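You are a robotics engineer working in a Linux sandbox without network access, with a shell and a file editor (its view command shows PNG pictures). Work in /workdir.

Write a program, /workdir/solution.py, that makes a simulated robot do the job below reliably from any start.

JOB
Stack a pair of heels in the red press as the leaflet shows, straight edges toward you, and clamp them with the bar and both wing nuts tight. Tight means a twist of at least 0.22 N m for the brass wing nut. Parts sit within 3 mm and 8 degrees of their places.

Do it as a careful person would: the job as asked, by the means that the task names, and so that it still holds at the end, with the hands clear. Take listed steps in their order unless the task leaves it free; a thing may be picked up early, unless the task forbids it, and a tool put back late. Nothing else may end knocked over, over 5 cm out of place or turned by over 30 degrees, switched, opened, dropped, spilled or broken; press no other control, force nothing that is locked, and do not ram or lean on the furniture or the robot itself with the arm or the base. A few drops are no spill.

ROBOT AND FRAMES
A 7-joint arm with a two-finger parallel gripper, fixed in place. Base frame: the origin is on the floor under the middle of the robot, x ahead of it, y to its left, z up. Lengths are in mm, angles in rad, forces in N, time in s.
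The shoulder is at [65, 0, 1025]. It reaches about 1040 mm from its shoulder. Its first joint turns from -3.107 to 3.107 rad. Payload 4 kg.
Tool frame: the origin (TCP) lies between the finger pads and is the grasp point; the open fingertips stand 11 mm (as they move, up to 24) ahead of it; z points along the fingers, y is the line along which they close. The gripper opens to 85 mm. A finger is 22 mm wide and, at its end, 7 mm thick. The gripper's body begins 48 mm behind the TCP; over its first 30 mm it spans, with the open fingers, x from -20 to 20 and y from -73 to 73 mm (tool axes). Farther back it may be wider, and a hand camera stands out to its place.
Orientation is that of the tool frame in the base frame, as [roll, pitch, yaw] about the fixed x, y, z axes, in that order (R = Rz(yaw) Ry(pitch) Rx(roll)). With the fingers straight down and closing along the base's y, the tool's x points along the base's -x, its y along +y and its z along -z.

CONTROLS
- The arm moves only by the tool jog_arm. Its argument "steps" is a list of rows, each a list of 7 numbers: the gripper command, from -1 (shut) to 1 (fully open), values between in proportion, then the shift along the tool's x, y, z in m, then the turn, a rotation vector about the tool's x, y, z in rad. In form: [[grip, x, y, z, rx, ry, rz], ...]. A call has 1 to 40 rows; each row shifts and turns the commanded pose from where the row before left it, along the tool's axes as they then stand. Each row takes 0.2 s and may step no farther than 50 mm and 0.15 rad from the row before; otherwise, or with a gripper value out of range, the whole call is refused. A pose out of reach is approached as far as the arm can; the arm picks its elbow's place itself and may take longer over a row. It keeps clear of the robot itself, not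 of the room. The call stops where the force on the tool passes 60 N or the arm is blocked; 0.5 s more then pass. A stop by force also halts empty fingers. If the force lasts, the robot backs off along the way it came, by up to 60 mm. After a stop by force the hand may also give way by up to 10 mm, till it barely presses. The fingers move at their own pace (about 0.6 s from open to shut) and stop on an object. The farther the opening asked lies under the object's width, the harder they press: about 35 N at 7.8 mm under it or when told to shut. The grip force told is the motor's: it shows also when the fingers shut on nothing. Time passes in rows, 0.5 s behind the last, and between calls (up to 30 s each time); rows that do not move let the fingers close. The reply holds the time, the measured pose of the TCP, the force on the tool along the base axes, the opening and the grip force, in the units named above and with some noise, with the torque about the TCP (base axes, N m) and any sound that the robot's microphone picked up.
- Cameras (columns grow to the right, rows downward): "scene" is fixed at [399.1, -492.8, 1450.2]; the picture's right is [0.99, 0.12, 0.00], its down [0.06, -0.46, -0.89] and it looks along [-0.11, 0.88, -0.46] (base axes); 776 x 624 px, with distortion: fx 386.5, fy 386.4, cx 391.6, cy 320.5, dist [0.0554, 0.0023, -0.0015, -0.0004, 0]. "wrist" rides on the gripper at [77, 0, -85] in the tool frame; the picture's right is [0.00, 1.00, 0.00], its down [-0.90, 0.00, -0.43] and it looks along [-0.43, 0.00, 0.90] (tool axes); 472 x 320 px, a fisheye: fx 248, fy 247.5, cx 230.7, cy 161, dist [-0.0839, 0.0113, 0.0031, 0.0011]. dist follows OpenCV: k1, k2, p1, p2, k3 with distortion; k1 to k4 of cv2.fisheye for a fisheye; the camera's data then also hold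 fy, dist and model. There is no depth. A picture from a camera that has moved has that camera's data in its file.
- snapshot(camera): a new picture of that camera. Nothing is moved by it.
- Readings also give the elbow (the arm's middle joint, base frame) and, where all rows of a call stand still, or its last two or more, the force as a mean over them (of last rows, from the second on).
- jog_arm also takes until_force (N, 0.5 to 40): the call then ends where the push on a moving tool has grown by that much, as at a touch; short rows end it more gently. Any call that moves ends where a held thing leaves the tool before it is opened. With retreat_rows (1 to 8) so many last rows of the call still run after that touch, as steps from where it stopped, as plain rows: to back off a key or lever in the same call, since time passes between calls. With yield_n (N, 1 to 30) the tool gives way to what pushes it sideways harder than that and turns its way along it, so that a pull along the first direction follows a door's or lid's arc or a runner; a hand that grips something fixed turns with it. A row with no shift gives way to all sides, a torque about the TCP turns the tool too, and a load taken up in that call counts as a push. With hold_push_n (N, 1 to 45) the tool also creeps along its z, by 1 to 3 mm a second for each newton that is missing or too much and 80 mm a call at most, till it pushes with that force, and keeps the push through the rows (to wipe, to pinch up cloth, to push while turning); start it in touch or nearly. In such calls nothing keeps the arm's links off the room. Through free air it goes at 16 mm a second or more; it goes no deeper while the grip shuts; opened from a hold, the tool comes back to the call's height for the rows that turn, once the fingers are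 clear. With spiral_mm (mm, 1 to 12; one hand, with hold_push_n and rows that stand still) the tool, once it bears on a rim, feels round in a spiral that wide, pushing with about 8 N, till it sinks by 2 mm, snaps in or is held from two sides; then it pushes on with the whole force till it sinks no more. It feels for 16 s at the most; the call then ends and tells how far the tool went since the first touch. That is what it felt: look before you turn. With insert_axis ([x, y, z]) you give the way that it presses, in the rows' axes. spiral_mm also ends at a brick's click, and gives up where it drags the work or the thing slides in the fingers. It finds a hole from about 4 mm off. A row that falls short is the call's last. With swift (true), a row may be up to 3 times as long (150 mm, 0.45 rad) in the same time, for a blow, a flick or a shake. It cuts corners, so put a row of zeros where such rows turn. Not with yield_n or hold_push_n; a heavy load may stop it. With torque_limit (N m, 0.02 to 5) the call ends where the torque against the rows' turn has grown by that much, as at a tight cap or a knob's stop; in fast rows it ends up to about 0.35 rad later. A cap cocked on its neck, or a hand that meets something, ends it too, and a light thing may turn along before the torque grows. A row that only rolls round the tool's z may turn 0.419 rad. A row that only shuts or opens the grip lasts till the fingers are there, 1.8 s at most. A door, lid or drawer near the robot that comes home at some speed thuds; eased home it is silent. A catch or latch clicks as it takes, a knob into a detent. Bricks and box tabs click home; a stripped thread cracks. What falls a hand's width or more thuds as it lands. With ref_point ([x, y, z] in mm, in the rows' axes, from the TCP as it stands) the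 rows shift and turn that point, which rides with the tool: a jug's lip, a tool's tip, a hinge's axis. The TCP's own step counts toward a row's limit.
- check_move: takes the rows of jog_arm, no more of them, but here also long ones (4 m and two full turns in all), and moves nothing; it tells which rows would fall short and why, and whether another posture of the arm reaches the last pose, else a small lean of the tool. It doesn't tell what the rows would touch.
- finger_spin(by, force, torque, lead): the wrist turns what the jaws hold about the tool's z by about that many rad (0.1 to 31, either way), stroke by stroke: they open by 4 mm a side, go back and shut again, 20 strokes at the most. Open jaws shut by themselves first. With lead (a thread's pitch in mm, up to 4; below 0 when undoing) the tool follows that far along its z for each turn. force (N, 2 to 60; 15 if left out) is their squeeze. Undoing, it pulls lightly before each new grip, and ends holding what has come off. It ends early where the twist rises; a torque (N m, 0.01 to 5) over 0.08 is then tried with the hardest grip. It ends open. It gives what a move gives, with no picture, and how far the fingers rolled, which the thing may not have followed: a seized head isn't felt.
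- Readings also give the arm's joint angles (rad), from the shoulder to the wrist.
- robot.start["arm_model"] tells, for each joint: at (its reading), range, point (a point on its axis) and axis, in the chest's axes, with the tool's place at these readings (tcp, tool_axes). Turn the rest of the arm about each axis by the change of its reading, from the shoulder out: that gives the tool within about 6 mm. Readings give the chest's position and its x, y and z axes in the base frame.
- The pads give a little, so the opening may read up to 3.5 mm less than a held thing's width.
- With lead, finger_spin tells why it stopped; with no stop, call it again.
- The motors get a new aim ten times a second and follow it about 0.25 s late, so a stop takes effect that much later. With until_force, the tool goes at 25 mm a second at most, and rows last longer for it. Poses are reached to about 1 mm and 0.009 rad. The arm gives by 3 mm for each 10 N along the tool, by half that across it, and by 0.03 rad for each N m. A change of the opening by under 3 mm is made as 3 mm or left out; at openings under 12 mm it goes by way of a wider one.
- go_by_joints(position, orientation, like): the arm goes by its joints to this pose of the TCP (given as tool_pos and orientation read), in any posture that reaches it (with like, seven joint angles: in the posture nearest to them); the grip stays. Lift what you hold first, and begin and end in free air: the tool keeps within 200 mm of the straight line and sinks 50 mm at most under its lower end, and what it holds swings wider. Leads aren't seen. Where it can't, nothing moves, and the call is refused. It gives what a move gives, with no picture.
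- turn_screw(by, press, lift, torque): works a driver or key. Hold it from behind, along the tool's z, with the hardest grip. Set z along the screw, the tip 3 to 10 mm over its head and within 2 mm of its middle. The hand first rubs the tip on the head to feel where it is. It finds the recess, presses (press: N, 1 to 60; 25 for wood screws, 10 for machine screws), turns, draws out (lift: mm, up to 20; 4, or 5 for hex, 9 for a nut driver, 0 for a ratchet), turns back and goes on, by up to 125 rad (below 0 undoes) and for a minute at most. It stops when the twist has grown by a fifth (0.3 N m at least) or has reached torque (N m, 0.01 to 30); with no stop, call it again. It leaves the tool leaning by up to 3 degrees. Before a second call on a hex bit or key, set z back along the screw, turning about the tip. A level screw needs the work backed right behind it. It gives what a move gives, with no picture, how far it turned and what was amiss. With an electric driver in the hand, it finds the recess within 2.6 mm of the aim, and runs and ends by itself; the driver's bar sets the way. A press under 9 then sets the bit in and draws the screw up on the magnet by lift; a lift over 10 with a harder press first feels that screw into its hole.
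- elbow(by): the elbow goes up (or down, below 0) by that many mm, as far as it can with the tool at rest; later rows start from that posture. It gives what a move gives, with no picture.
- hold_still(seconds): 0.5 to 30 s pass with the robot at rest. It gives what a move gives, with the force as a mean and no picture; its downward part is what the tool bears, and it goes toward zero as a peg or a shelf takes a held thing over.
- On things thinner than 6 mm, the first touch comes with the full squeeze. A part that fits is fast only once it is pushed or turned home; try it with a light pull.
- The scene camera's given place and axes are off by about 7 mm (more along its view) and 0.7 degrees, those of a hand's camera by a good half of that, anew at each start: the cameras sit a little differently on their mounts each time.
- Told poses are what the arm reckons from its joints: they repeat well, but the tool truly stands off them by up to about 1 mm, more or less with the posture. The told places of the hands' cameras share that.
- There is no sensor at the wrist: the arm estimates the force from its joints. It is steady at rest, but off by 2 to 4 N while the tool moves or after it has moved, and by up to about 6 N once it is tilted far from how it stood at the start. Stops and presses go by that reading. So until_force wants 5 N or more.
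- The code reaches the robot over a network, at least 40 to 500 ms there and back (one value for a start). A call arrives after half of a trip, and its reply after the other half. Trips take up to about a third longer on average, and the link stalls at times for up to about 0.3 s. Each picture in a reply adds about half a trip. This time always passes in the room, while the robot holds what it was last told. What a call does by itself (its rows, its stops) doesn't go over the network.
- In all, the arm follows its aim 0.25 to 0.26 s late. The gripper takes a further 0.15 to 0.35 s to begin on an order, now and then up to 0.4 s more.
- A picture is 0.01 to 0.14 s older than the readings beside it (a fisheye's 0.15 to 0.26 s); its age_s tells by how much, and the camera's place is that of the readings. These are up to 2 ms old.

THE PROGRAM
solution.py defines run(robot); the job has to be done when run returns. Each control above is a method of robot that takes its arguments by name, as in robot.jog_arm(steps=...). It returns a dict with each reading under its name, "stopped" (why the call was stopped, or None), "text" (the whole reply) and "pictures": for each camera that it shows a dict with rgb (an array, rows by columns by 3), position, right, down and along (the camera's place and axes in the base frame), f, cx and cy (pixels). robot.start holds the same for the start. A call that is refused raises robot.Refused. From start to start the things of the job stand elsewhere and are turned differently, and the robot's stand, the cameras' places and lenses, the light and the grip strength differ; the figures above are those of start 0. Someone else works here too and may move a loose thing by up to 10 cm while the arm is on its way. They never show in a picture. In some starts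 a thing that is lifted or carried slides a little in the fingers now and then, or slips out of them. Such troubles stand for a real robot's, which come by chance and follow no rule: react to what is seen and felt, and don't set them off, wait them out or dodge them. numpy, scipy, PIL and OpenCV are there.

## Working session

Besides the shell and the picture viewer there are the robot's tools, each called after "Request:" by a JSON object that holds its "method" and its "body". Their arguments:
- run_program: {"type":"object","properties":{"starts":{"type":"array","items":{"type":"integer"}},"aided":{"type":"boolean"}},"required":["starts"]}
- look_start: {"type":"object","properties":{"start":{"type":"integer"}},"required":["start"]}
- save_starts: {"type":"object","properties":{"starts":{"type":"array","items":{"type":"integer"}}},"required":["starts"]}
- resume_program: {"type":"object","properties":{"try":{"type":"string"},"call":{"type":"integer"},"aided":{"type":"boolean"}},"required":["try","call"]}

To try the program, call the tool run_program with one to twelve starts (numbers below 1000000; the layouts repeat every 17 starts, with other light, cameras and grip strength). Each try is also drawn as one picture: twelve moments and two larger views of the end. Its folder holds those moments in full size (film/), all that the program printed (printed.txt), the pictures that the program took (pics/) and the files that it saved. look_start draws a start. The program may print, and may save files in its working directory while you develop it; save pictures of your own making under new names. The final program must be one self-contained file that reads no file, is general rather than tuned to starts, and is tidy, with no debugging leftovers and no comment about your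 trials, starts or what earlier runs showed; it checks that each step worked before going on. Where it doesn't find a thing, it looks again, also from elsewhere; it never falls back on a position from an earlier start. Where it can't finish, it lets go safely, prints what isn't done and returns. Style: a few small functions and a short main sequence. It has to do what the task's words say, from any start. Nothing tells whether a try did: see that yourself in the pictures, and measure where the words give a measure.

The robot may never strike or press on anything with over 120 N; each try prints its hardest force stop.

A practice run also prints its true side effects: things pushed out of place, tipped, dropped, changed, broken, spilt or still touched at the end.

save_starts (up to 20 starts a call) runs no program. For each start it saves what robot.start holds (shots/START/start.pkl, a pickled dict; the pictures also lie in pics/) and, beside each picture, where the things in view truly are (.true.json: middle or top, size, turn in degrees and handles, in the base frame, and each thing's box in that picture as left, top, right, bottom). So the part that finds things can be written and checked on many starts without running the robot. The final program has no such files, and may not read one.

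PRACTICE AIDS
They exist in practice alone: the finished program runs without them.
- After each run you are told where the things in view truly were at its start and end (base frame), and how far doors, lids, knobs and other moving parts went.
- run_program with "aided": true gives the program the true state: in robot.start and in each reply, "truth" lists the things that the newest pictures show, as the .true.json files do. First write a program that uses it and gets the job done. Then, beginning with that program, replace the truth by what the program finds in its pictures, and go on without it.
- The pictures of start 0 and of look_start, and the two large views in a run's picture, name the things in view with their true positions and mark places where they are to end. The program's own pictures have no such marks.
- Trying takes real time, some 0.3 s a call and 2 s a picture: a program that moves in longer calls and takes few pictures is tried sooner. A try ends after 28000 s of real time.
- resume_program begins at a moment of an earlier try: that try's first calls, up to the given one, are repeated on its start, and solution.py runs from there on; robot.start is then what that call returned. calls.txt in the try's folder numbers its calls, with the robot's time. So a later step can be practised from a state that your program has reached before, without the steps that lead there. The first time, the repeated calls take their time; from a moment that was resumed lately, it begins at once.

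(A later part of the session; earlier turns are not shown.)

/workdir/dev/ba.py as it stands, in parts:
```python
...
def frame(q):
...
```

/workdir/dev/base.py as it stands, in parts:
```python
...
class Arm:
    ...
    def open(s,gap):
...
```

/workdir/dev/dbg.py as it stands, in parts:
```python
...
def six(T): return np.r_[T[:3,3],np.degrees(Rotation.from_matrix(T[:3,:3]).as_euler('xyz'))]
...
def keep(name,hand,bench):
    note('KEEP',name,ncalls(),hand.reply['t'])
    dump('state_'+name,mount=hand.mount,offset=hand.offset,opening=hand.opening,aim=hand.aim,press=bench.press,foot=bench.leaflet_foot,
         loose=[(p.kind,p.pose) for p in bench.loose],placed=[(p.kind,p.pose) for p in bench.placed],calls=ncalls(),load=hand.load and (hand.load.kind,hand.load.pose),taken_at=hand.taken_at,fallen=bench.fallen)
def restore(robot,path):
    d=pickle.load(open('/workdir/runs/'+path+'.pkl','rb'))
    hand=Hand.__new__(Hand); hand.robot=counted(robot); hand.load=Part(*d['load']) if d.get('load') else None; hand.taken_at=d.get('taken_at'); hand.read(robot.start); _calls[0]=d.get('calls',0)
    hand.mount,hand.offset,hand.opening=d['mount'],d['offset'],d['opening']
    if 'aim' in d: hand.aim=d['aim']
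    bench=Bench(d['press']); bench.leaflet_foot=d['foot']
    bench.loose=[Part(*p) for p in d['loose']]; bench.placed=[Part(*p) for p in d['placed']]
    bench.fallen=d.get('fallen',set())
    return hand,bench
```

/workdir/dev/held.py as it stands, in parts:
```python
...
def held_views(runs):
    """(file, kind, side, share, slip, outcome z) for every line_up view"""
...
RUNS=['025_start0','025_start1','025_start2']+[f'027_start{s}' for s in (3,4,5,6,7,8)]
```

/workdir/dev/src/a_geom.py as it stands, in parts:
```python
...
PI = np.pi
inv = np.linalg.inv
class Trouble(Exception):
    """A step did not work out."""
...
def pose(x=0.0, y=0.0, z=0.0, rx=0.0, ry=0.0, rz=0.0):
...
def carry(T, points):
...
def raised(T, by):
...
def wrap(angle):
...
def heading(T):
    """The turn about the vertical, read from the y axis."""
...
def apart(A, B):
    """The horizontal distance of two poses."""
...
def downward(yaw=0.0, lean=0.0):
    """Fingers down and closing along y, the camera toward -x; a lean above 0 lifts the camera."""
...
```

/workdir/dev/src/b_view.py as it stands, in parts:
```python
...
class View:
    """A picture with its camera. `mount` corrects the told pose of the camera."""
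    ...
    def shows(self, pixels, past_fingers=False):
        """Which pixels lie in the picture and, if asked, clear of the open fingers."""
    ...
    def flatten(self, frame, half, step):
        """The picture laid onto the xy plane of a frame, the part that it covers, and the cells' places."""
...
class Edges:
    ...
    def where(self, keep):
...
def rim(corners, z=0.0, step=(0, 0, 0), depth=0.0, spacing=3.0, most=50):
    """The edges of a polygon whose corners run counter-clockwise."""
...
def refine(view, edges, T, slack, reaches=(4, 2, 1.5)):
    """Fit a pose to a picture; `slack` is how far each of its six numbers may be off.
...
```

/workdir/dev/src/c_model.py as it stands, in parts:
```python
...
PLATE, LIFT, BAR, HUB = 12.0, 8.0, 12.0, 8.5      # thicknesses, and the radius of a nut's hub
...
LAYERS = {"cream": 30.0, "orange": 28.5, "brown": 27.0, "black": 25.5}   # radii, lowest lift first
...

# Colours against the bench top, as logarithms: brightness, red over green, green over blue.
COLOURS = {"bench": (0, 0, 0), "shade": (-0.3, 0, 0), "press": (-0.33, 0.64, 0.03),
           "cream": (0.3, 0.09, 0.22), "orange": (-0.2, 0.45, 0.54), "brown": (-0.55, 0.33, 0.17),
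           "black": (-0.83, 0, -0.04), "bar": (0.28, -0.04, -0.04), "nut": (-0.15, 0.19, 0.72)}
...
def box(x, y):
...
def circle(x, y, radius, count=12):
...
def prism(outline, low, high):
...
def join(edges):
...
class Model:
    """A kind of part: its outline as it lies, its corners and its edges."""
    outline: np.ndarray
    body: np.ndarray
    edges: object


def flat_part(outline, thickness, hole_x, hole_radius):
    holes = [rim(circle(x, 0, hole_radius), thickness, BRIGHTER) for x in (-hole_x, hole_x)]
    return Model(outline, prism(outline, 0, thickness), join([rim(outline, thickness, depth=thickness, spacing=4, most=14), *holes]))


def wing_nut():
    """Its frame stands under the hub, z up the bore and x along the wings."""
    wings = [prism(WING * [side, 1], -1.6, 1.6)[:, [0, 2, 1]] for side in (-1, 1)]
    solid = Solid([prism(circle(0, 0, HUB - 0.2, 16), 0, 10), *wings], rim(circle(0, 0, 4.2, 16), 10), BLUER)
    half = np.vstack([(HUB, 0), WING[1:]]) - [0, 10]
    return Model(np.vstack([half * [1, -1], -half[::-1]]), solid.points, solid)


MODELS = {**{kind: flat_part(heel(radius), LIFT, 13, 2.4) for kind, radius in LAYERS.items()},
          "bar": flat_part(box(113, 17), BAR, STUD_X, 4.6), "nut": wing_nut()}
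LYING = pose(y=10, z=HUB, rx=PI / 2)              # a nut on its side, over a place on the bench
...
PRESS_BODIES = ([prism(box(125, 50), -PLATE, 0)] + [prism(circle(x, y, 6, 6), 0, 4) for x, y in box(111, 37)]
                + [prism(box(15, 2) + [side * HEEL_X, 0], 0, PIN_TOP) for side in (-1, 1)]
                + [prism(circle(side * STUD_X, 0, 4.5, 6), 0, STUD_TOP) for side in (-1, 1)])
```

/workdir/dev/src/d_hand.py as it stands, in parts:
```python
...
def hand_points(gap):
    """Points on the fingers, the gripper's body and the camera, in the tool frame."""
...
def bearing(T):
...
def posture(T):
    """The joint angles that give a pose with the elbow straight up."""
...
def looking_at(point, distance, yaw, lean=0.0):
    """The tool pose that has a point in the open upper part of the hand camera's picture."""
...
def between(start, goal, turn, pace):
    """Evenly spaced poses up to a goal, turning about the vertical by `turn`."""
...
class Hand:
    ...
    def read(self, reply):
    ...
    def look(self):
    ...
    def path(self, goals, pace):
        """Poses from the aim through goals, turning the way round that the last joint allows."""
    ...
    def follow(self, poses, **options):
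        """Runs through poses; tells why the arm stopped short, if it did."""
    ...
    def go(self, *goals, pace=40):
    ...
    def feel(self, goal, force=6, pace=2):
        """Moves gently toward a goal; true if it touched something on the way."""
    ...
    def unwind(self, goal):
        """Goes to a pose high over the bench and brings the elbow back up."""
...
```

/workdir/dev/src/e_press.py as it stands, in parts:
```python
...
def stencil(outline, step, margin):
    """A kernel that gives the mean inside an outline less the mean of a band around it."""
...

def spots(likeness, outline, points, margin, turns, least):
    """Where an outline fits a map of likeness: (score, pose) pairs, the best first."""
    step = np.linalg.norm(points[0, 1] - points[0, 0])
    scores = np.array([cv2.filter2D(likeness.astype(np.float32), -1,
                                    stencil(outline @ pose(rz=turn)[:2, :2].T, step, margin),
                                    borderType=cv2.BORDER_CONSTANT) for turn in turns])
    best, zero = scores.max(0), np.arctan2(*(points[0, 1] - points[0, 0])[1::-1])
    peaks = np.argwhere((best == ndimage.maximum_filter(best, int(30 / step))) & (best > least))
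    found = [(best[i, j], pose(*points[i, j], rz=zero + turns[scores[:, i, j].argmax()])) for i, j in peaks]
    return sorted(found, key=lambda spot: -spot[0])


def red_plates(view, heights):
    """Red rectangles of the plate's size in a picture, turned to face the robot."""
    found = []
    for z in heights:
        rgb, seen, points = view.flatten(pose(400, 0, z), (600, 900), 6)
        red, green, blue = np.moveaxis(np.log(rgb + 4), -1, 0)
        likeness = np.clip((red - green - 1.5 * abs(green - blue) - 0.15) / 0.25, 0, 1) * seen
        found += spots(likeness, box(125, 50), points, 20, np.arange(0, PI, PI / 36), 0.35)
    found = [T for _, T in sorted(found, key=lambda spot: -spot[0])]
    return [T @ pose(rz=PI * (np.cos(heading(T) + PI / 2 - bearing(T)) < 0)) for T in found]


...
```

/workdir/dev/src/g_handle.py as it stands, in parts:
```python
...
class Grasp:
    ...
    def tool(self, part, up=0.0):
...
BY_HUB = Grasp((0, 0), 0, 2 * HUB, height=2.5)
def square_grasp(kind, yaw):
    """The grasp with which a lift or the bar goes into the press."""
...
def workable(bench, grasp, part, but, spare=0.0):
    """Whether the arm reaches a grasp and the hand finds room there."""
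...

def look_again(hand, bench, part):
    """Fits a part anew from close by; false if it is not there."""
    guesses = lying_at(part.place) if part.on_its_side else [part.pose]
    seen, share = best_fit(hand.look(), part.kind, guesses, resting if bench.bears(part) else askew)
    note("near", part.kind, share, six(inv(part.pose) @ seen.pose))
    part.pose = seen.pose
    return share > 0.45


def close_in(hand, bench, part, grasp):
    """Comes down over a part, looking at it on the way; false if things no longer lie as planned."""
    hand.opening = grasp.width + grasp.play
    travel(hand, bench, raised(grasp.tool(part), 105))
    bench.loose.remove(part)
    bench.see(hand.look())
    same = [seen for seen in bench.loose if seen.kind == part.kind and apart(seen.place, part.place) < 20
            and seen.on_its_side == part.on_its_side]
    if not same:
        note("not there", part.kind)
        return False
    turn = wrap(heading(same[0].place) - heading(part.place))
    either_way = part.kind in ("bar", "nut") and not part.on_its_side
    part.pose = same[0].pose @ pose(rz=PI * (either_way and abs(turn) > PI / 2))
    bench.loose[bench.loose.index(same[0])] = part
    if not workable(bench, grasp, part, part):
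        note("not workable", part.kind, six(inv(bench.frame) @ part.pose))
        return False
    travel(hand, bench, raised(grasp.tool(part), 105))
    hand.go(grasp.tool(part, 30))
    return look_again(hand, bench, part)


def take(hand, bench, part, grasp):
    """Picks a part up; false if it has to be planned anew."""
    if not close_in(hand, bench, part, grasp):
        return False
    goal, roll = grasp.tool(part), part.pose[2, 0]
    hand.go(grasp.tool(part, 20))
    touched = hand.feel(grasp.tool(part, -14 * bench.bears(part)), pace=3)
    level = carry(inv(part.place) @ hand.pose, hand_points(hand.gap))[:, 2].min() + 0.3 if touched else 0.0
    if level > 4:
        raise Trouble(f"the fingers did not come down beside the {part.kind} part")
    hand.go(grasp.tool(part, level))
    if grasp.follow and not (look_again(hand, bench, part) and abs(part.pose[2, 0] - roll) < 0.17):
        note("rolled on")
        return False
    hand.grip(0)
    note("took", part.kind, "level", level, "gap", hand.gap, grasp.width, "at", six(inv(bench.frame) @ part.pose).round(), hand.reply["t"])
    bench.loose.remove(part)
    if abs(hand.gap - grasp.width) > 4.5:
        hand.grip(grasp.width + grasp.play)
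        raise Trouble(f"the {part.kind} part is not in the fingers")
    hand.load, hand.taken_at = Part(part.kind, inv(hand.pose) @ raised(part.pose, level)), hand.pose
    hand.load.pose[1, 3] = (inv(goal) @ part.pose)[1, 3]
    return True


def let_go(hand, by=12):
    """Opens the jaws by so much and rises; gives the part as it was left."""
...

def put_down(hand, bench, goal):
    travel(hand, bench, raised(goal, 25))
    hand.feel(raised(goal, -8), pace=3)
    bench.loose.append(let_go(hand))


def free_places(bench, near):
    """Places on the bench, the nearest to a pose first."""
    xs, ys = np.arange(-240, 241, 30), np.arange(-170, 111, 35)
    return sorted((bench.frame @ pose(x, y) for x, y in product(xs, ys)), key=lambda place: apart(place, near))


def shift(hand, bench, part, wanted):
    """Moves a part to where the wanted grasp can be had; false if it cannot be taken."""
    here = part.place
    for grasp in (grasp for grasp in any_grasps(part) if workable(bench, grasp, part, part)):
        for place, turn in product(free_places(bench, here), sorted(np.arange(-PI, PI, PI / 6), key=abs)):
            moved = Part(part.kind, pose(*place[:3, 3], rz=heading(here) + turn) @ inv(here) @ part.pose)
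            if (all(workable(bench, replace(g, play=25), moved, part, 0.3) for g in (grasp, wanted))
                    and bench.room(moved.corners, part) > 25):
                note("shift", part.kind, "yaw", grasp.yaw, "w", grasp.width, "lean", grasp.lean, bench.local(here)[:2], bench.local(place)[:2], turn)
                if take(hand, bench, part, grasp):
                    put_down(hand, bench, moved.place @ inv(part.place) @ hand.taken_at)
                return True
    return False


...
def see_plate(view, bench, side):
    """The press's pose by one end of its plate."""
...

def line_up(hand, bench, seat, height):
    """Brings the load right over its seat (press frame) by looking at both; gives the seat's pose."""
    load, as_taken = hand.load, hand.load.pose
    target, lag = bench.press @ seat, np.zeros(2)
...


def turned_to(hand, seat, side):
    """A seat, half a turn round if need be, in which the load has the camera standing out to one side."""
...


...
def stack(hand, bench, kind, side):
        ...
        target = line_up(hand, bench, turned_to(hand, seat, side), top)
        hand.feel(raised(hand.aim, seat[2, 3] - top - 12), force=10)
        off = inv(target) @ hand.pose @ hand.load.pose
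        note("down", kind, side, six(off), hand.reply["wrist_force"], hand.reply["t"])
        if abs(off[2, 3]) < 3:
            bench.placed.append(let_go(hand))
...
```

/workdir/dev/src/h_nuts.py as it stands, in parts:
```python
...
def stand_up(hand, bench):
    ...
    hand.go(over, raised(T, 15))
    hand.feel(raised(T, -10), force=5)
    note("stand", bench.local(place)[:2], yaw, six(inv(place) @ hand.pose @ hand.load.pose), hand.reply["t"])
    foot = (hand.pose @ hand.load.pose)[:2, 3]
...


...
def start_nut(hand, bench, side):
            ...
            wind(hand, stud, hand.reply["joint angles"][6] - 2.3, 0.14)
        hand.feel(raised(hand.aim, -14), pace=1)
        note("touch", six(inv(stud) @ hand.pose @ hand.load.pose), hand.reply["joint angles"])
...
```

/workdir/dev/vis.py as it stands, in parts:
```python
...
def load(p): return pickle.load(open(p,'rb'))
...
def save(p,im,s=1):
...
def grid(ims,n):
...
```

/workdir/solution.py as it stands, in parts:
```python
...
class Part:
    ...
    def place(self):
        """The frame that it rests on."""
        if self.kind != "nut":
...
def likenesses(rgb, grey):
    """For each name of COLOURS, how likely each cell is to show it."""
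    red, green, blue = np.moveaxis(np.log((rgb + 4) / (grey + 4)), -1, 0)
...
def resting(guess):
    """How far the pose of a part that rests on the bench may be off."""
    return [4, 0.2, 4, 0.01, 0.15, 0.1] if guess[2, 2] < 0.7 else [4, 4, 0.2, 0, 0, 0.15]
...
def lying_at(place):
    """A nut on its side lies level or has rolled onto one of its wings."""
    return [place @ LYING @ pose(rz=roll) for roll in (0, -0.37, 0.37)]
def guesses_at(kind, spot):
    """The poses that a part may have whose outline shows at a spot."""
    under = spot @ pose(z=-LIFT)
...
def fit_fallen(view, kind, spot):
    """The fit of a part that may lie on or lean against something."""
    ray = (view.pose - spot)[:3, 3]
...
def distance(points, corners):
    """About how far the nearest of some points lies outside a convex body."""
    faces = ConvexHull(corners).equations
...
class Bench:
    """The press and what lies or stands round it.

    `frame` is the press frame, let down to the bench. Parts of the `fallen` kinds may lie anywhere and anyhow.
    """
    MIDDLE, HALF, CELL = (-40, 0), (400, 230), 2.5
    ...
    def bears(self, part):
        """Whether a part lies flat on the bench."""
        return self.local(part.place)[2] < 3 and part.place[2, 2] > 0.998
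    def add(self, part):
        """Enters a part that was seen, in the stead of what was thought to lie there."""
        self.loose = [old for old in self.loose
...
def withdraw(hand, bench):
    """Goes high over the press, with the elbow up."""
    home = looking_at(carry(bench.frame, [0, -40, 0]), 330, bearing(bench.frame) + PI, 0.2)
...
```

```bash
cd /workdir/dev && cp -r src src_027 && cat > src/f_bench.py <<'E'


# ---------------------------------------------------------------- what lies on the bench

@dataclass(eq=False)
class Part:
    """`share` tells how much of its outline was found in the picture."""
    kind: str
    pose: np.ndarray
    share: float = 1.0

    @property
    def corners(self):
        return carry(self.pose, MODELS[self.kind].body)

    @property
    def middle(self):
        return carry(self.pose, [0, 0, MODELS[self.kind].body[:, 2].max() / 2])

    @property
    def on_its_side(self):
        return self.kind == "nut" and self.pose[2, 2] < 0.7

    @property
    def place(self):
        """The frame that it rests on."""
        if self.kind != "nut":
            return self.pose
        middle = carry(self.pose, [0, 0, 10 * self.on_its_side])
        return pose(*middle[:2], self.corners[:, 2].min(), rz=np.arctan2(self.pose[1, 0], self.pose[0, 0]))


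def likenesses(rgb, grey):
    """For each name of COLOURS, how likely each cell is to show it."""
    red, green, blue = np.moveaxis(np.log((rgb + 4) / (grey + 4)), -1, 0)
    tones = np.dstack([(red + green + blue) / 3, red - green, green - blue])
    doubt = np.array([np.sum(((tones - colour) / [0.2, 0.12, 0.12]) ** 2, -1) for colour in COLOURS.values()])
    odds = np.exp(doubt.min(0) - doubt)
    return dict(zip(COLOURS, odds / odds.sum(0)))


def fits(view, kind, guesses, slack, **options):
    """Parts fitted to a picture from each of some guesses, the best first."""
    parts = [Part(kind, *refine(view, MODELS[kind].edges, guess, slack(guess), **options)) for guess in guesses]
    return sorted(parts, key=lambda part: -part.share)


def resting(guess):
    """How far the pose of a part that rests on the bench may be off."""
    return [4, 0.2, 4, 0.01, 0.15, 0.1] if guess[2, 2] < 0.7 else [4, 4, 0.2, 0, 0, 0.15]


def askew(guess):
    return [5, 5, 6, 0.2, 0.2, 0.15]


def lying_at(place):
    """A nut on its side lies level or has rolled onto one of its wings."""
    return [place @ LYING @ pose(rz=roll) for roll in (0, -0.37, 0.37)]


def guesses_at(kind, spot):
    """The poses that a part may have whose outline shows at a spot."""
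    under = spot @ pose(z=-LIFT)
    if kind == "bar":
        return [under @ pose(x) for x in range(-24, 25, 8)]
    places = [under @ pose(rz=turn) for turn in (0, 0.3, -0.3, PI)]
    return [T for place in places for T in (place, *lying_at(place))] if kind == "nut" else places


def fit_fallen(view, kind, spot):
    """The fit of a part that may lie on or lean against something."""
    ray, floor = (view.pose - spot)[:3, 3], spot[2, 3] - LIFT
    tilts = [(0, 0)] if kind == "nut" else [(0, 0), (0.45, 0), (-0.45, 0), (0, 0.45), (0, -0.45)]
    guesses = [guess for height, (rx, ry) in product((0, 12, 30, 52), tilts)
               for guess in guesses_at(kind, pose(*ray * height / ray[2]) @ spot @ pose(rx=rx, ry=ry))]
    rough = [part.pose for part in fits(view, kind, guesses, askew, reaches=(7, 3)) if part.pose[2, 3] > floor - 8]
    part = fits(view, kind, rough[:8] or [spot], askew)[0]
    return replace(part, pose=pose(*ray * max(0, floor - part.corners[:, 2].min()) / ray[2]) @ part.pose)


def distance(points, corners):
    """About how far the nearest of some points lies outside a convex body."""
    faces = ConvexHull(corners).equations
    return (points @ faces[:, :3].T + faces[:, 3]).max(1).min()


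class Bench:
    """The press and what lies or stands round it.

    `frame` is the press frame, let down to the bench. Parts of the `fallen` kinds may lie anywhere and anyhow.
    """
    MIDDLE, HALF, CELL = (-40, 40), (460, 320), 2.5

    def __init__(self, press):
        self.press, self.frame = press, raised(press, -PLATE)
        self.loose, self.placed, self.fallen = [], [], set()
        self.columns = self.MIDDLE[0] + np.arange(-self.HALF[0], self.HALF[0] + 1, self.CELL)
        self.paper_from, self.leaflets = np.full(len(self.columns), np.inf), []

    def local(self, T):
        return (inv(self.frame) @ T)[:3, 3]

    def bears(self, part):
        """Whether a part lies flat on the bench."""
        return self.local(part.place)[2] < 3 and part.place[2, 2] > 0.998

    def room(self, points, but=None):
        """How far some points stay from everything on the bench, up to 40."""
        bodies = [carry(self.press, body) for body in PRESS_BODIES] + self.leaflets
        bodies += [part.corners for part in self.loose + self.placed if part is not but]
        near = [points[np.all((body.min(0) - 40 < points) & (points < body.max(0) + 40), 1)] for body in bodies]
        return min([40 if points[:, 2].min() > self.frame[2, 3] - 2.5 else 0]
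                   + [distance(some, body) for some, body in zip(near, bodies) if len(some)])

    def colours(self, view):
        """A picture as maps of the bench: the likenesses, the cells beside the plate, and the cells' places."""
        rgb, seen, points = view.flatten(self.frame @ pose(*self.MIDDLE, LIFT), self.HALF, self.CELL)
        x, y, _ = np.moveaxis(carry(inv(self.frame), points), -1, 0)
        ray = view.pose[:3, 3] - points
        seen &= ray[..., 2] > 0.62 * np.linalg.norm(ray, axis=-1)
        bare = (abs(x) > 124) | (abs(y) > 49)
        maps = likenesses(rgb, np.median(rgb[seen & bare & (abs(y) < 175) & (abs(x + 40) < 400)], 0))
        return {name: likeness * seen for name, likeness in maps.items()}, bare, points

    def see_leaflets(self, view):
        """The leaflets stand behind the press like tents; finds their front feet."""
        maps, _, points = self.colours(view)
        y = carry(inv(self.frame), points)[..., 1]
        white = ndimage.binary_closing((maps["bar"] > 0.6) & (y > 150) & (self.columns < 320), np.ones((5, 5)))
        paper = ndimage.binary_opening(white, np.ones((4, 12)))
        self.paper_from = np.minimum(self.paper_from, np.where(paper, y, np.inf).min(0))
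        foot = np.quantile(self.paper_from, 0.25, method="lower")
        runs = ndimage.binary_closing(self.paper_from < foot + 12, np.ones(25))
        self.leaflets = [carry(self.frame, [(x, foot + y, z) for x in self.columns[run][[0, -1]] for y, z in TENT])
                         for run in ndimage.find_objects(ndimage.label(runs)[0]) if len(self.columns[run]) > 20]

    def explains(self, view, kind, point):
        """Whether what shows at a point is a part that is in the press already, or a print on a leaflet."""
        ray = np.linspace(point, view.pose[:3, 3], 100)
        return (any(np.linalg.norm(ray - part.middle, axis=1).min() < 14 for part in self.placed if part.kind == kind)
                or any(distance(ray, leaflet) < -12 for leaflet in self.leaflets))

    def sight(self, view):
        """The loose parts that a picture shows."""
        maps, bare, points = self.colours(view)
        for kind, model in MODELS.items():
            turns = np.arange(0, PI, PI / 45) if kind == "bar" else np.arange(0, 2 * PI, PI / 12)
            found = spots(maps[kind] * (bare | (kind in self.fallen)), model.outlines, points, 8, turns, 0.3)
            for spot in [spot for _, spot in found if not self.explains(view, kind, spot[:3, 3])][:4]:
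                part = fits(view, kind, guesses_at(kind, spot), resting)[0]
                if kind in self.fallen and part.share < 0.85:
                    other = fit_fallen(view, kind, spot)
                    part = other if other.share > part.share + 0.1 else part
                if part.share > (0.5 if kind == "nut" else 0.6) and not self.explains(view, kind, part.middle):
                    yield part

    def add(self, part):
        """Enters a part that was seen, in the stead of what was thought to lie there."""
        self.loose = [old for old in self.loose
                      if np.hypot(*(old.middle - part.middle)[:2]) > 22 and not old.kind == part.kind == "bar"] + [part]

    def take_stock(self, sightings):
        """Enters the surest of some sightings as the loose parts; true if all parts are accounted for."""
        self.loose = []
        for part in sorted(sightings, key=lambda part: part.share):
            self.add(part)
        wanted = {kind: 2 - (kind == "bar") - sum(part.kind == kind for part in self.placed) for kind in MODELS}
        self.loose = [part for kind in MODELS
                      for part in [part for part in self.loose[::-1] if part.kind == kind][:wanted[kind]]]
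        return sum(part.share > 0.7 for part in self.loose) == sum(wanted.values())


# ---------------------------------------------------------------- getting about

def route(bench, start, goal, height):
    """Up, away from the leaflets, round with the fingers down, across, and down to a goal."""
    def high(T):
        return raised(T, max(0, height - bench.local(T)[2]))

    def in_front(T):
        return pose(*bench.frame[:3, 1] * min(0, 80 - bench.local(T)[1])) @ T

    start, end = high(start), high(goal)
    turn = []
    if abs(wrap(heading(start) - heading(end))) > 0.2:
        x, y, z = bench.local(in_front(start))
        turns = [[pose(*carry(bench.frame, [x * s, y * s, z])) @ downward(heading(T)) for T in (start, end)]
                 for s in np.linspace(1, 0, 6)]
        turn = next((turn for turn in turns if all(map(in_reach, turn))), turns[-1])
    return [start, *(turn or [in_front(start)] * (apart(start, end) > 40)),
            *[in_front(end)] * (bool(turn) or apart(start, end) > 40), end, goal]


def travel(hand, bench, goal):
    """Goes to a pose; a load is carried no higher than it needs to be."""
    points = np.vstack([hand_points(hand.gap), *([hand.load.corners] if hand.load else [])])
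    for height in (60, 80, 100, 125) if hand.load else [125]:
        ways = route(bench, hand.aim, goal, height)
        swept = hand.path(ways[:-1], 8)[len(hand.path(ways[:1], 8)):]
        if bench.room(np.vstack([carry(T, points) for T in swept + ways[:1]])) > 10:
            break
    hand.go(*(T for T, last in zip(ways, [hand.aim] + ways) if T is goal or not np.allclose(T, last)))


def survey(hand, bench):
    """Looks over the bench afresh from above, and from further places while a part is missing."""
    hand.opening, sightings = 85, []
    home = looking_at(bench.frame[:3, 3], 360, heading(bench.frame) - PI / 2, 0.2)
    for i, (x, y) in enumerate([(-190, -90), (-190, 100), (170, 100), (170, -90), (0, -170), (310, -140),
                                (310, 200), (0, 120), (-280, 200), (-360, -100)]):
        goal = looking_at(carry(bench.frame, [x, y, 0]), 360, heading(bench.frame) - PI / 2, 0.2)
        travel(hand, bench, next(filter(in_reach, between(home, goal, 0, 15)[::-1]), home))
        view = hand.look()
        if i in (1, 2):
            bench.see_leaflets(view)
        sightings += bench.sight(view)
        if bench.take_stock(sightings) and i >= 3:
            break


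def withdraw(hand, bench):
    """Goes high over the press, with the elbow up."""
    home = looking_at(carry(bench.frame, [0, -40, 0]), 330, bearing(bench.frame) + PI, 0.2)
    travel(hand, bench, home)
    hand.unwind(home)
E
python3 - <<'E'
p='src/c_model.py'; s=open(p).read()
s=s.replace('''    """A kind of part: its outline as it lies, its corners and its edges."""
    outline: np.ndarray
''','''    """A kind of part: the outlines that it may show from above, points on its hull, and its edges."""
    outlines: list
''')
s=s.replace('''    return Model(outline, prism(outline, 0, thickness), join([rim(outline, thickness, depth=thickness, spacing=4, most=14), *holes]))
''','''    sides = rim(outline, thickness, depth=thickness, spacing=4, most=14)
    return Model([outline], prism([*outline, *sides.points[:, :2]], 0, thickness), join([sides, *holes]))
''')
s=s.replace('''    return Model(np.vstack([half * [1, -1], -half[::-1]]), solid.points, solid)
''','''    quarter = np.array([(19, 2), (9, 3), (4, HUB)])
    upright = np.vstack([quarter, quarter[::-1] * [-1, 1], -quarter, quarter[::-1] * [1, -1]])
    return Model([np.vstack([half * [1, -1], -half[::-1]]), upright], solid.points, solid)
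''')
s=s.replace('''
# Colours against''','''TENT = [(0, 0), (96, 265), (193, 0)]              # a standing leaflet, seen from its side

# Colours against''')
open(p,'w').write(s)
p='src/e_press.py'; s=open(p).read()
s=s.replace('''def spots(likeness, outline, points, margin, turns, least):
    """Where an outline fits a map of likeness: (score, pose) pairs, the best first."""
    step = np.linalg.norm(points[0, 1] - points[0, 0])
    scores = np.array([cv2.filter2D(likeness.astype(np.float32), -1,
                                    stencil(outline @ pose(rz=turn)[:2, :2].T, step, margin),
                                    borderType=cv2.BORDER_CONSTANT) for turn in turns])
''','''def spots(likeness, outlines, points, margin, turns, least):
    """Where one of some outlines fits a map of likeness: (score, pose) pairs, the best first."""
    step, likeness = np.linalg.norm(points[0, 1] - points[0, 0]), likeness.astype(np.float32)
    scores = np.max([[cv2.filter2D(likeness, -1, stencil(outline @ pose(rz=turn)[:2, :2].T, step, margin),
                                   borderType=cv2.BORDER_CONSTANT) for turn in turns] for outline in outlines], 0)
''')
s=s.replace("spots(likeness, box(125, 50), points","spots(likeness, [box(125, 50)], points")
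open(p,'w').write(s)
E
cat > t18.py <<'E'
# regression of the first survey and the leaflets
from lib import *
import time
from held import RUNS
for run in RUNS:
    d=pickle.load(open(f'../runs/{run}/state_step0.pkl','rb')); b=Bench(d['press']); S=[]; t=time.time()
    for i,f in enumerate(sorted(glob.glob(f'../runs/{run}/v*_survey.pkl'))[:4]):
        v=load(f); view=View(v['pic'],v['offset'],v['mount'])
        if i in (1,2): b.see_leaflets(view)
        S+=b.sight(view); ok=b.take_stock(S)
    old=[Part(*p) for p in d['loose']]
    ph=[(p.kind,b.local(p.pose).round().tolist(),round(float(p.share),2)) for p in S if not any(o.kind==p.kind and np.linalg.norm(o.middle-p.middle)<12 for o in old)]
    print(run,round(time.time()-t,1),ok,len(b.loose),'min',round(min(p.share for p in b.loose),2),'leaf',[carry(inv(b.frame),l)[[0,3],:2].round().astype(int).tolist() for l in b.leaflets],'phantoms',ph)
E
python3 t18.py
```

```text
025_start0 16.6 True 11 min 0.82 leaf [[[-470, 185], [-335, 185]], [[-200, 185], [225, 185]]] phantoms [('nut', [398.0, 9.0, 8.0], 0.54), ('nut', [367.0, 9.0, 8.0], 0.5), ('nut', [361.0, -100.0, 10.0], 0.58)]
025_start1 14.9 True 11 min 0.82 leaf [[[-470, 178], [-335, 178]], [[-215, 178], [207, 178]]] phantoms [('nut', [370.0, 12.0, 8.0], 0.55), ('nut', [377.0, -98.0, 7.0], 0.62), ('nut', [406.0, -99.0, 7.0], 0.53)]
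025_start2 14.1 True 11 min 0.82 leaf [[[-252, 165], [195, 165]]] phantoms [('bar', [-127.0, -123.0, -0.0], 0.96), ('bar', [-127.0, -123.0, -0.0], 1.0), ('bar', [-127.0, -123.0, -0.0], 1.0)]
027_start3 11.5 True 11 min 0.77 leaf [[[-470, 178], [-335, 178]], [[-218, 178], [213, 178]]] phantoms [('nut', [363.0, -97.0, 9.0], 0.51)]
027_start4 12.2 True 11 min 0.84 leaf [[[-470, 188], [-340, 188]], [[-178, 188], [247, 188]]] phantoms [('nut', [366.0, 12.0, 11.0], 0.55), ('nut', [360.0, -96.0, 9.0], 0.59)]
027_start5 11.7 True 11 min 0.75 leaf [[[-470, 182], [-335, 182]], [[-198, 182], [228, 182]]] phantoms []
027_start6 12.9 True 11 min 0.84 leaf [[[-470, 178], [-338, 178]], [[-215, 178], [215, 178]]] phantoms [('nut', [397.0, 30.0, 9.0], 0.51), ('nut', [368.0, 10.0, 9.0], 0.52), ('nut', [398.0, -98.0, 9.0], 0.55)]
027_start7 13.7 True 11 min 0.76 leaf [[[-470, 177], [-335, 177]], [[-220, 177], [208, 177]]] phantoms [('nut', [364.0, 33.0, 9.0], 0.56)]
027_start8 12.9 True 11 min 0.78 leaf [[[-470, 177], [-335, 178]], [[-215, 177], [210, 177]]] phantoms [('bar', [-183.0, -191.0, 0.0], 0.65), ('bar', [-194.0, -191.0, 0.0], 0.62), ('bar', [-193.0, -191.0, 0.0], 0.63), ('bar', [-183.0, -191.0, 0.0], 0.63), ('nut', [399.0, 31.0, 9.0], 0.57), ('nut', [370.0, 10.0, 8.0], 0.57), ('nut', [400.0, -120.0, 10.0], 0.59)]
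```

```bash
cd /workdir/dev && python3 - <<'E'
p='src/f_bench.py'; s=open(p).read()
old=s[s.index("        foot = np.quantile"):s.index("    def explains")]
s=s.replace(old,'''        feet = ndimage.binary_closing(self.paper_from < ndimage.minimum_filter1d(self.paper_from, 49) + 8, np.ones(25))
        self.leaflets = [carry(self.frame, [(x, np.median(self.paper_from[run]) + y, z)
                                            for x in self.columns[run][[0, -1]] for y, z in TENT])
                         for run in ndimage.find_objects(ndimage.label(feet)[0]) if feet[run].sum() > 20]

''')
s=s.replace('''part.share > (0.5 if kind == "nut" else 0.6) and''','''part.share > 0.55 and''')
open(p,'w').write(s)
E
python3 t18.py | cut -c1-200
cat > t19.py <<'E'
from lib import *
ims=[]
for run in ['025_start2','027_start8','027_start4','027_start6']:
    d=pickle.load(open(f'../runs/{run}/state_step0.pkl','rb')); b=Bench(d['press']); acc=0; W=0
    for i,f in enumerate(sorted(glob.glob(f'../runs/{run}/v*_survey.pkl'))[:4]):
        v=load(f); view=View(v['pic'],v['offset'],v['mount'])
        if i in (1,2): b.see_leaflets(view)
        rgb,seen,pts=view.flatten(b.frame@pose(-100,40,0),(560,340),1.6)
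        w=seen/np.linalg.norm(pts-view.pose[:3,3],axis=-1)**30*1e76; acc=acc+rgb*w[...,None]; W=W+w
    im=(acc/(W[...,None]+1e-30)).clip(0,255).astype(np.uint8)[::-1].copy()
    px=lambda x,y:(int((x+660)/1.6),int((380-y)/1.6))
    for x in range(-600,500,100):
        for y in range(-300,400,100): cv2.circle(im,px(x,y),2,(255,255,0),-1)
    for l in b.leaflets:
        q=carry(inv(b.frame),l); cv2.rectangle(im,px(*q[0,:2]),px(*q[5,:2]),(0,255,0),1)
    ims.append(im)
save('/tmp/a.png',grid(ims,2))
E
python3 t19.py
```

```text
025_start0 14.1 True 11 min 0.82 leaf [[[-470, 180], [-335, 180]], [[-200, 187], [225, 187]]] phantoms [('bar', [-444.0, 196.0, 0.0], 0.57), ('nut', [361.0, -100.0, 10.0], 0.58)]
025_start1 12.3 True 11 min 0.82 leaf [[[-470, 178], [-335, 178]], [[-218, 180], [207, 180]]] phantoms [('brown', [-490.0, 26.0, 0.0], 0.56), ('nut', [377.0, -98.0, 7.0], 0.62)]
025_start2 15.1 True 11 min 0.82 leaf [[[-470, 178], [-335, 178]], [[-235, 165], [195, 165]]] phantoms [('bar', [-127.0, -123.0, -0.0], 0.96), ('bar', [-127.0, -123.0, -0.0], 1.0), ('bar', [-127.0, -1
027_start3 12.4 True 11 min 0.77 leaf [[[-470, 180], [-335, 180]], [[-218, 178], [213, 178]]] phantoms []
027_start4 12.6 True 11 min 0.84 leaf [[[-470, 183], [-340, 183]], [[-178, 188], [247, 188]]] phantoms [('nut', [360.0, -96.0, 9.0], 0.59)]
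027_start5 11.2 True 11 min 0.75 leaf [[[-470, 178], [-335, 178]], [[-198, 182], [228, 182]]] phantoms []
027_start6 11.8 True 11 min 0.84 leaf [[[-470, 180], [-338, 180]], [[-215, 178], [215, 178]]] phantoms [('black', [-207.0, -243.0, 0.0], 0.59), ('bar', [196.0, -223.0, 0.0], 0.56)]
027_start7 12.6 True 11 min 0.76 leaf [[[-470, 177], [-335, 177]], [[-220, 177], [208, 177]]] phantoms [('bar', [5.0, 195.0, -0.0], 0.56), ('nut', [364.0, 33.0, 9.0], 0.56)]
027_start8 12.2 True 11 min 0.78 leaf [[[-470, 178], [-335, 178]], [[-215, 177], [210, 177]]] phantoms [('brown', [-489.0, 26.0, 0.0], 0.56), ('bar', [-183.0, -191.0, 0.0], 0.65), ('bar', [-194.0, -19
```

View /tmp/a.png

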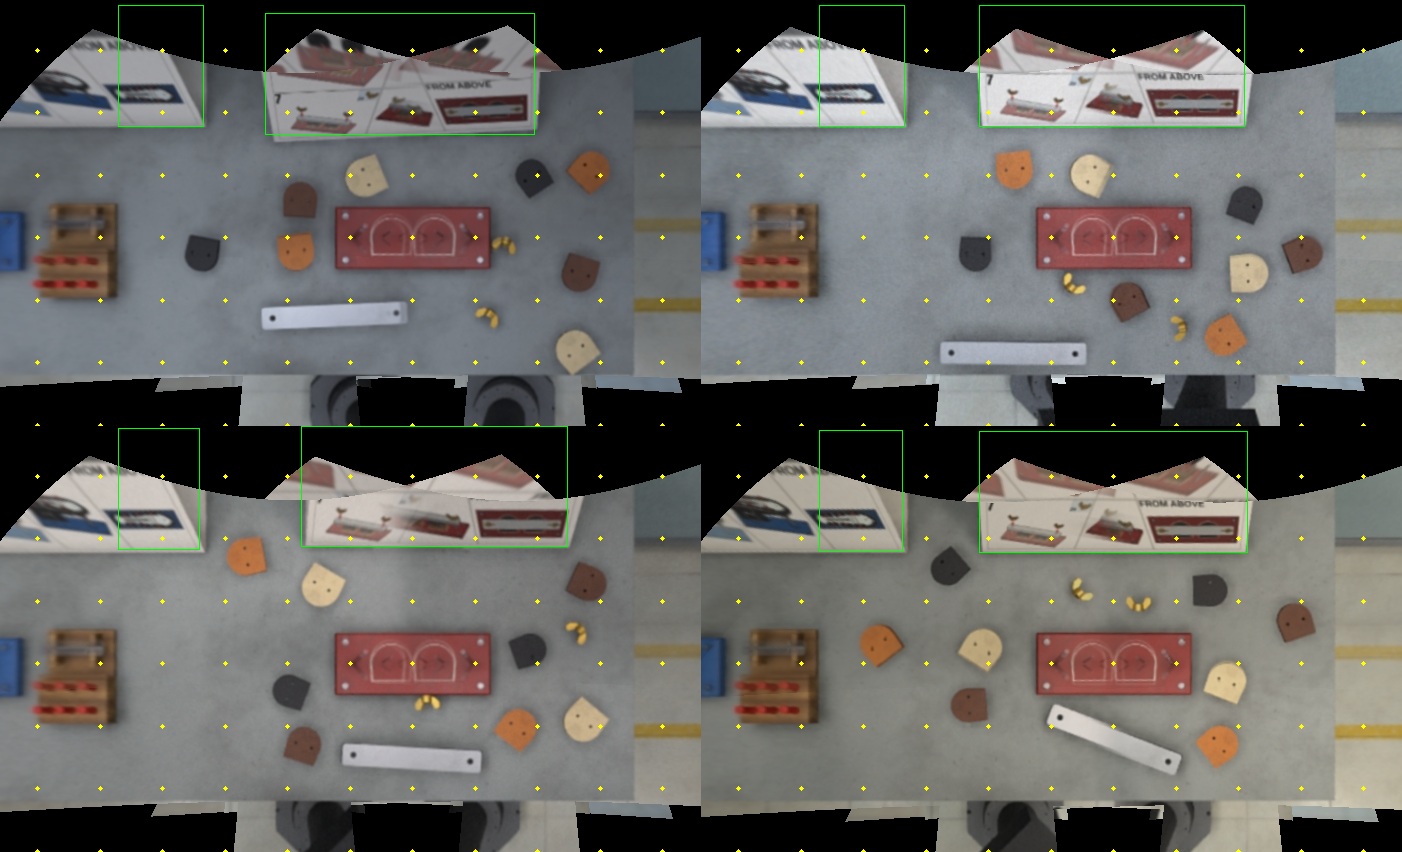

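```bash
cd /workdir/dev && python3 - <<'E'
p='src/f_bench.py'; s=open(p).read()
old=s[s.index("        feet = ndimage.binary_closing"):s.index("    def explains")]
s=s.replace(old,'''        feet = self.paper_from < ndimage.minimum_filter1d(self.paper_from, 49) + 8
        runs, count = ndimage.label(ndimage.binary_dilation(feet, np.ones(25)))
        self.leaflets = []
        for foot in (feet & (runs == run + 1) for run in range(count)):
            if foot.sum() > 20:
                line = np.polyfit(self.columns[foot], self.paper_from[foot], 1)
                self.leaflets.append(carry(self.frame, [(x, np.polyval(line, x) + y, z)
                                                        for x in self.columns[foot][[0, -1]] for y, z in TENT]))

''')
s=s.replace('''part.share > 0.55 and''','''part.share > 0.6 and''')
s=s.replace("MIDDLE, HALF, CELL = (-40, 40), (460, 320), 2.5","MIDDLE, HALF, CELL = (-55, 50), (410, 275), 2.5      # the stretch of bench that is searched")
s=s.replace("(y > 150) & (self.columns < 320)","(y > 120) & (self.columns < 320)")
s=s.replace("rgb[seen & bare & (abs(y) < 175) & (abs(x + 40) < 400)]","rgb[seen & bare & (y < 175)]")
s=s.replace('''        bodies = [carry(self.press, body) for body in PRESS_BODIES] + self.leaflets
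''','''        unseen = prism(box(100, self.HALF[1]) + self.MIDDLE - [self.HALF[0] + 100, 0], -PLATE, 50)
        bodies = [carry(self.press, body) for body in [*PRESS_BODIES, unseen]] + self.leaflets
''')
s=s.replace('''def guesses_at(kind, spot):''','''def postures(part):
    return [Part(part.kind, T) for T in (lying_at(part.place) if part.on_its_side else [part.pose])]


def guesses_at(kind, spot):''')
s=s.replace('''    def add(self, part):''','''    def refit(self, view, part):
        guesses = [posture.pose for posture in postures(part)]
        return fits(view, part.kind, guesses, resting if self.bears(part) else askew)[0]

    def add(self, part):''')
open(p,'w').write(s)

p='src/g_handle.py'; s=open(p).read()
old=s[s.index("def look_again"):s.index("def take(")]
s=s.replace(old,'''def look_again(hand, bench, part):
    """Fits a part anew from close by; false if it is not there."""
    seen = bench.refit(hand.look(), part)
    note("near", part.kind, seen.share, six(inv(part.pose) @ seen.pose))
    if seen.share > 0.4:
        part.pose = seen.pose
    return seen.share > 0.4


def close_in(hand, bench, part, grasp):
    """Comes down over a part, looking at it on the way; false if things no longer lie as planned."""
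    hand.opening = grasp.width + grasp.play
    travel(hand, bench, raised(grasp.tool(part), 105))
    view = hand.look()
    bench.loose.remove(part)
    for seen in sorted([*bench.sight(view), bench.refit(view, part)], key=lambda seen: seen.share):
        if seen.share > (0.5 if apart(seen.place, part.place) < 20 else 0.7):
            bench.add(seen)
    same = [seen for seen in bench.loose if seen.kind == part.kind and apart(seen.place, part.place) < 20
            and seen.on_its_side == part.on_its_side]
    if not same:
        note("not there", part.kind)
        if len(bench.loose + bench.placed) < len(STOCK):
            survey(hand, bench)
        return False
    turn = wrap(heading(same[0].place) - heading(part.place))
    either_way = part.kind in ("bar", "nut") and not part.on_its_side
    part.pose = same[0].pose @ pose(rz=PI * (either_way and abs(turn) > PI / 2))
    bench.loose[bench.loose.index(same[0])] = part
    if not workable(bench, grasp, part, part):
        note("not workable", part.kind, six(inv(bench.frame) @ part.pose))
        return False
    travel(hand, bench, raised(grasp.tool(part), 105))
    hand.go(grasp.tool(part, 30))
    return look_again(hand, bench, part)


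''')
old=s[s.index("def put_down"):s.index("def free_places")]
s=s.replace(old,'''def touch_down(hand, goal):
    """Lowers the load till it bears; it may have slid in the fingers, but not by much."""
    hand.feel(raised(goal, -10), force=5)
    if hand.pose[2, 3] > goal[2, 3] + 8:
        raise Trouble(f"something lies where the {hand.load.kind} part was to go")


def put_down(hand, bench, goal):
    travel(hand, bench, raised(goal, 20))
    touch_down(hand, goal)
    bench.loose.append(let_go(hand))


''')
s=s.replace('''            if (all(workable(bench, replace(g, play=25), moved, part, 0.3) for g in (grasp, wanted))
                    and bench.room(moved.corners, part) > 25):''','''            if (bench.room(moved.corners, part) > 25 and workable(bench, replace(grasp, play=18), moved, part, 0.1)
                    and all(workable(bench, replace(wanted, play=25), lying, part, 0.3) for lying in postures(moved))):''')
old=s[s.index("def line_up"):s.index("def turned_to")]
s=s.replace(old,'''def see_load(hand, view):
    """Fits the load anew: it may have slid in the fingers, and rubber squashes between them."""
    load, edges = hand.load, MODELS[hand.load.kind].edges
    if load.kind in LAYERS:
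        edges = edges.where((abs(edges.points[:, 0]) > 15) | (abs(edges.points[:, 1]) < 10))
        edges = replace(edges, points=edges.points * [1, min(1, hand.gap / square_grasp(load.kind, 0).width), 1])
    T, share = refine(view, edges, hand.pose @ load.pose, [3, 1, 0.7, 0.02, 0.03, 0.05])
    slid = max((refine(view, edges, hand.pose @ pose(x, 0, z) @ load.pose, [4, 1, 3, 0.02, 0.05, 0.05])
                for x in range(-9, 10, 3) for z in (0, 4)), key=lambda found: found[1])
    note(" load", share, slid[1], six(inv(hand.pose @ load.pose) @ T)[:3], six(inv(hand.pose @ load.pose) @ slid[0]))
    T, share = slid if slid[1] > share + 0.12 else (T, share)
    if share < 0.45:
        raise Trouble(f"the {load.kind} part is not seen well in the fingers")
    return inv(hand.pose) @ T


def line_up(hand, bench, seat, height):
    """Brings the load right over its seat (press frame) by looking at both; gives the seat's pose."""
    held, target, lag = hand.load.pose, bench.press @ seat, np.zeros(2)
    travel(hand, bench, raised(target, height + 25 - seat[2, 3]) @ inv(held))
    for clearance in (14, 6, 6, 6, 6):
        goal = pose(*lag) @ raised(target, height + clearance - seat[2, 3]) @ inv(held)
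        hand.go(raised(goal, 4), goal)
        view, lag = hand.look(), (goal - hand.pose)[:2, 3]
        target = see_plate(view, bench, np.sign(bench.local(view.pose)[0])) @ seat
        held = see_load(hand, view)
        off = inv(target) @ hand.pose @ held
        note(" line_up", "off", six(off), "lag", lag)
        if clearance < 10 and np.hypot(*off[:2, 3]) < 0.6 and abs(heading(off)) < 0.015:
            break
    hand.load.pose = held
    return target


''')
s=s.replace('''        hand.feel(raised(hand.aim, seat[2, 3] - top - 12), force=10)
        off = inv(target) @ hand.pose @ hand.load.pose
''','''        hand.feel(raised(hand.aim, seat[2, 3] - top - 14), force=10)
        if (inv(target) @ hand.pose @ hand.load.pose)[2, 3] > top - seat[2, 3] - 4:
            hand.follow([hand.aim] * 2, hold_push_n=10, spiral_mm=4)
            note("spiral", hand.reply["text"][:300])
        off = inv(target) @ hand.pose @ hand.load.pose
''')
s=s.replace("if abs(off[2, 3]) < 3:","if abs(off[2, 3]) < 4.5:")
open(p,'w').write(s)

p='src/c_model.py'; s=open(p).read()
s=s.replace('''TENT = ''','''STOCK = [*LAYERS, *LAYERS, "bar", "nut", "nut"]
TENT = ''')
open(p,'w').write(s)
p='src/f_bench.py'; s=open(p).read()
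s=s.replace('''{kind: 2 - (kind == "bar") - sum(''','''{kind: STOCK.count(kind) - sum(''')
open(p,'w').write(s)
p='src/h_nuts.py'; s=open(p).read()
s=s.replace('''    hand.feel(raised(T, -10), force=5)
''','''    touch_down(hand, T)
''')
s=s.replace("hand.feel(raised(hand.aim, -14), pace=1)","hand.feel(raised(hand.aim, -16), pace=1)")
open(p,'w').write(s)
p='dbg.py'; s=open(p).read()
s=s.replace("foot=bench.leaflet_foot","paper=bench.paper_from,leaflets=bench.leaflets")
s=s.replace("bench.leaflet_foot=d['foot']","\n    if 'paper' in d: bench.paper_from,bench.leaflets=d['paper'],d['leaflets']").replace("bench=Bench(d['press']); \n","bench=Bench(d['press'])\n")
open(p,'w').write(s)
E
python3 t18.py | cut -c1-200
cat > t20.py <<'E'
# regression of see_load
from held import *
import time
class H: pass
note=lambda *a: None
import lib; lib.note=note
seen=set()
for h in held_views(RUNS):
    v=load(h['f']); view=View(v['pic'],v['offset'],v['mount']); kind=h['kind']
    res=[]
    for yaw in ((0,PI) if kind=='bar' else [PI*(h['side']>0)]):
        if kind=='nut': nominal=inv(BY_HUB.tool(Part(kind,np.eye(4))))
        else: nominal=inv(square_grasp(kind,yaw).tool(Part(kind,np.eye(4))))
        hand=H(); hand.pose=v['pose']; hand.gap=v['gap']; hand.load=Part(kind,nominal)
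        try: res=six(see_load(hand,view)@inv(nominal)); res[:3]=(see_load(hand,view)-nominal)[:3,3]
        except Trouble as e: res=None
        break
    if res is None or np.linalg.norm(res[[0,2]])>1.8 or h['share']<0.6 and kind!='black': print(h['run'],os.path.basename(h['f'])[:4],kind,h['share'],res)
E
python3 t20.py
```

```text
025_start0 9.7 True 11 min 0.82 leaf [[[-460, 180], [-335, 180]], [[-200, 188], [225, 186]]] phantoms []
025_start1 10.5 True 11 min 0.82 leaf [[[-460, 178], [-335, 178]], [[-218, 184], [207, 177]]] phantoms []
025_start2 10.1 True 11 min 0.82 leaf [[[-460, 178], [-335, 177]], [[-233, 154], [195, 174]]] phantoms [('bar', [-127.0, -123.0, -0.0], 0.96), ('bar', [-127.0, -123.0, -0.0], 1.0)]
027_start3 9.7 True 11 min 0.77 leaf [[[-460, 180], [-335, 180]], [[-218, 178], [212, 177]]] phantoms []
027_start4 7.7 True 11 min 0.84 leaf [[[-460, 183], [-338, 183]], [[-178, 191], [247, 187]]] phantoms []
027_start5 9.5 True 11 min 0.75 leaf [[[-460, 177], [-335, 178]], [[-198, 183], [228, 182]]] phantoms []
027_start6 9.0 True 11 min 0.84 leaf [[[-460, 184], [-335, 179]], [[-215, 180], [215, 177]]] phantoms []
027_start7 10.9 True 11 min 0.76 leaf [[[-460, 177], [-335, 177]], [[-217, 178], [208, 177]]] phantoms []
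027_start8 14.8 True 11 min 0.78 leaf [[[-460, 178], [-335, 178]], [[-215, 178], [210, 177]]] phantoms [('bar', [-183.0, -191.0, 0.0], 0.65), ('bar', [-194.0, -191.0, 0.0], 0.62), ('bar', [-193.0, -19
025_start0 v055 bar 0.74 [11.82  0.37  1.73  0.02  0.83  0.02]
025_start0 v056 bar 0.76 [13.3   0.09  1.39  0.02  0.52 -0.01]
025_start0 v057 bar 0.75 [11.71  0.37  1.83  0.01  0.72  0.  ]
025_start0 v058 bar 0.73 [13.28  0.4   1.57  0.07  0.48  0.03]
025_start0 v059 bar 0.77 [11.82  0.54  1.52  0.06  0.93 -0.02]
025_start0 v060 bar 0.76 [12.8   0.11  1.3  -0.04  0.73 -0.03]
025_start0 v061 bar 0.77 [11.86  0.56  1.66  0.01  0.93 -0.06]
027_start4 v024 cream 0.42 [ 4.19  0.37  2.5  -0.21 -0.08  0.71]
027_start4 v038 orange 0.32 [ 3.83  0.64  3.24  0.26 -1.24 -0.71]
027_start4 v045 orange 0.45 [ 2.57  0.72  2.4   0.45 -0.64 -0.85]
027_start4 v046 orange 0.53 [ 3.16  0.61  2.25  0.42 -0.51 -0.82]
027_start4 v049 orange 0.55 [-3.98  0.55  4.29 -0.1   1.06 -0.5 ]
027_start4 v050 orange 0.49 [-4.01  0.62  4.26 -0.21  0.88 -0.59]
027_start4 v051 orange 0.64 [-3.89  0.31  4.33 -0.17  1.03 -0.32]
027_start4 v052 orange 0.61 [-3.75  0.26  4.1   0.11  1.16 -0.56]
027_start4 v075 black 0.64 [-2.36  0.83  2.61  0.03 -1.    0.04]
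027_start4 v079 black 0.24 [-5.87  0.18  3.39  0.18  1.69 -1.24]
027_start4 v087 black 0.58 [-0.72  0.05  1.93  0.14 -0.07 -0.21]
027_start4 v133 nut 0.71 [-0.89  0.64  2.03  0.13  1.05 -0.67]
027_start6 v055 bar 0.53 [ 0.18  0.03  0.47 -0.    0.05 -0.1 ]
027_start6 v056 bar 0.55 [ 0.22  0.12  0.44  0.01  0.29 -0.13]
027_start6 v062 nut 0.62 [-3.02  0.11  2.77  0.05 -1.3  -0.36]
027_start8 v031 cream 0.55 [-2.13 -0.31  4.47 -0.2   0.68 -0.32]
027_start8 v032 cream 0.57 [-2.31 -0.44  4.29 -0.28  0.49 -0.34]
027_start8 v033 cream 0.74 [-2.02 -0.23  4.39 -0.3   3.79 -0.37]
027_start8 v034 cream 0.71 [-1.87  0.06  4.14 -0.44  3.63 -0.41]
027_start8 v038 orange 0.76 [ 1.57  0.65  1.01  0.43  1.39 -0.31]
027_start8 v039 orange 0.64 [ 0.77  0.63  2.76  0.22  0.15 -0.34]
```

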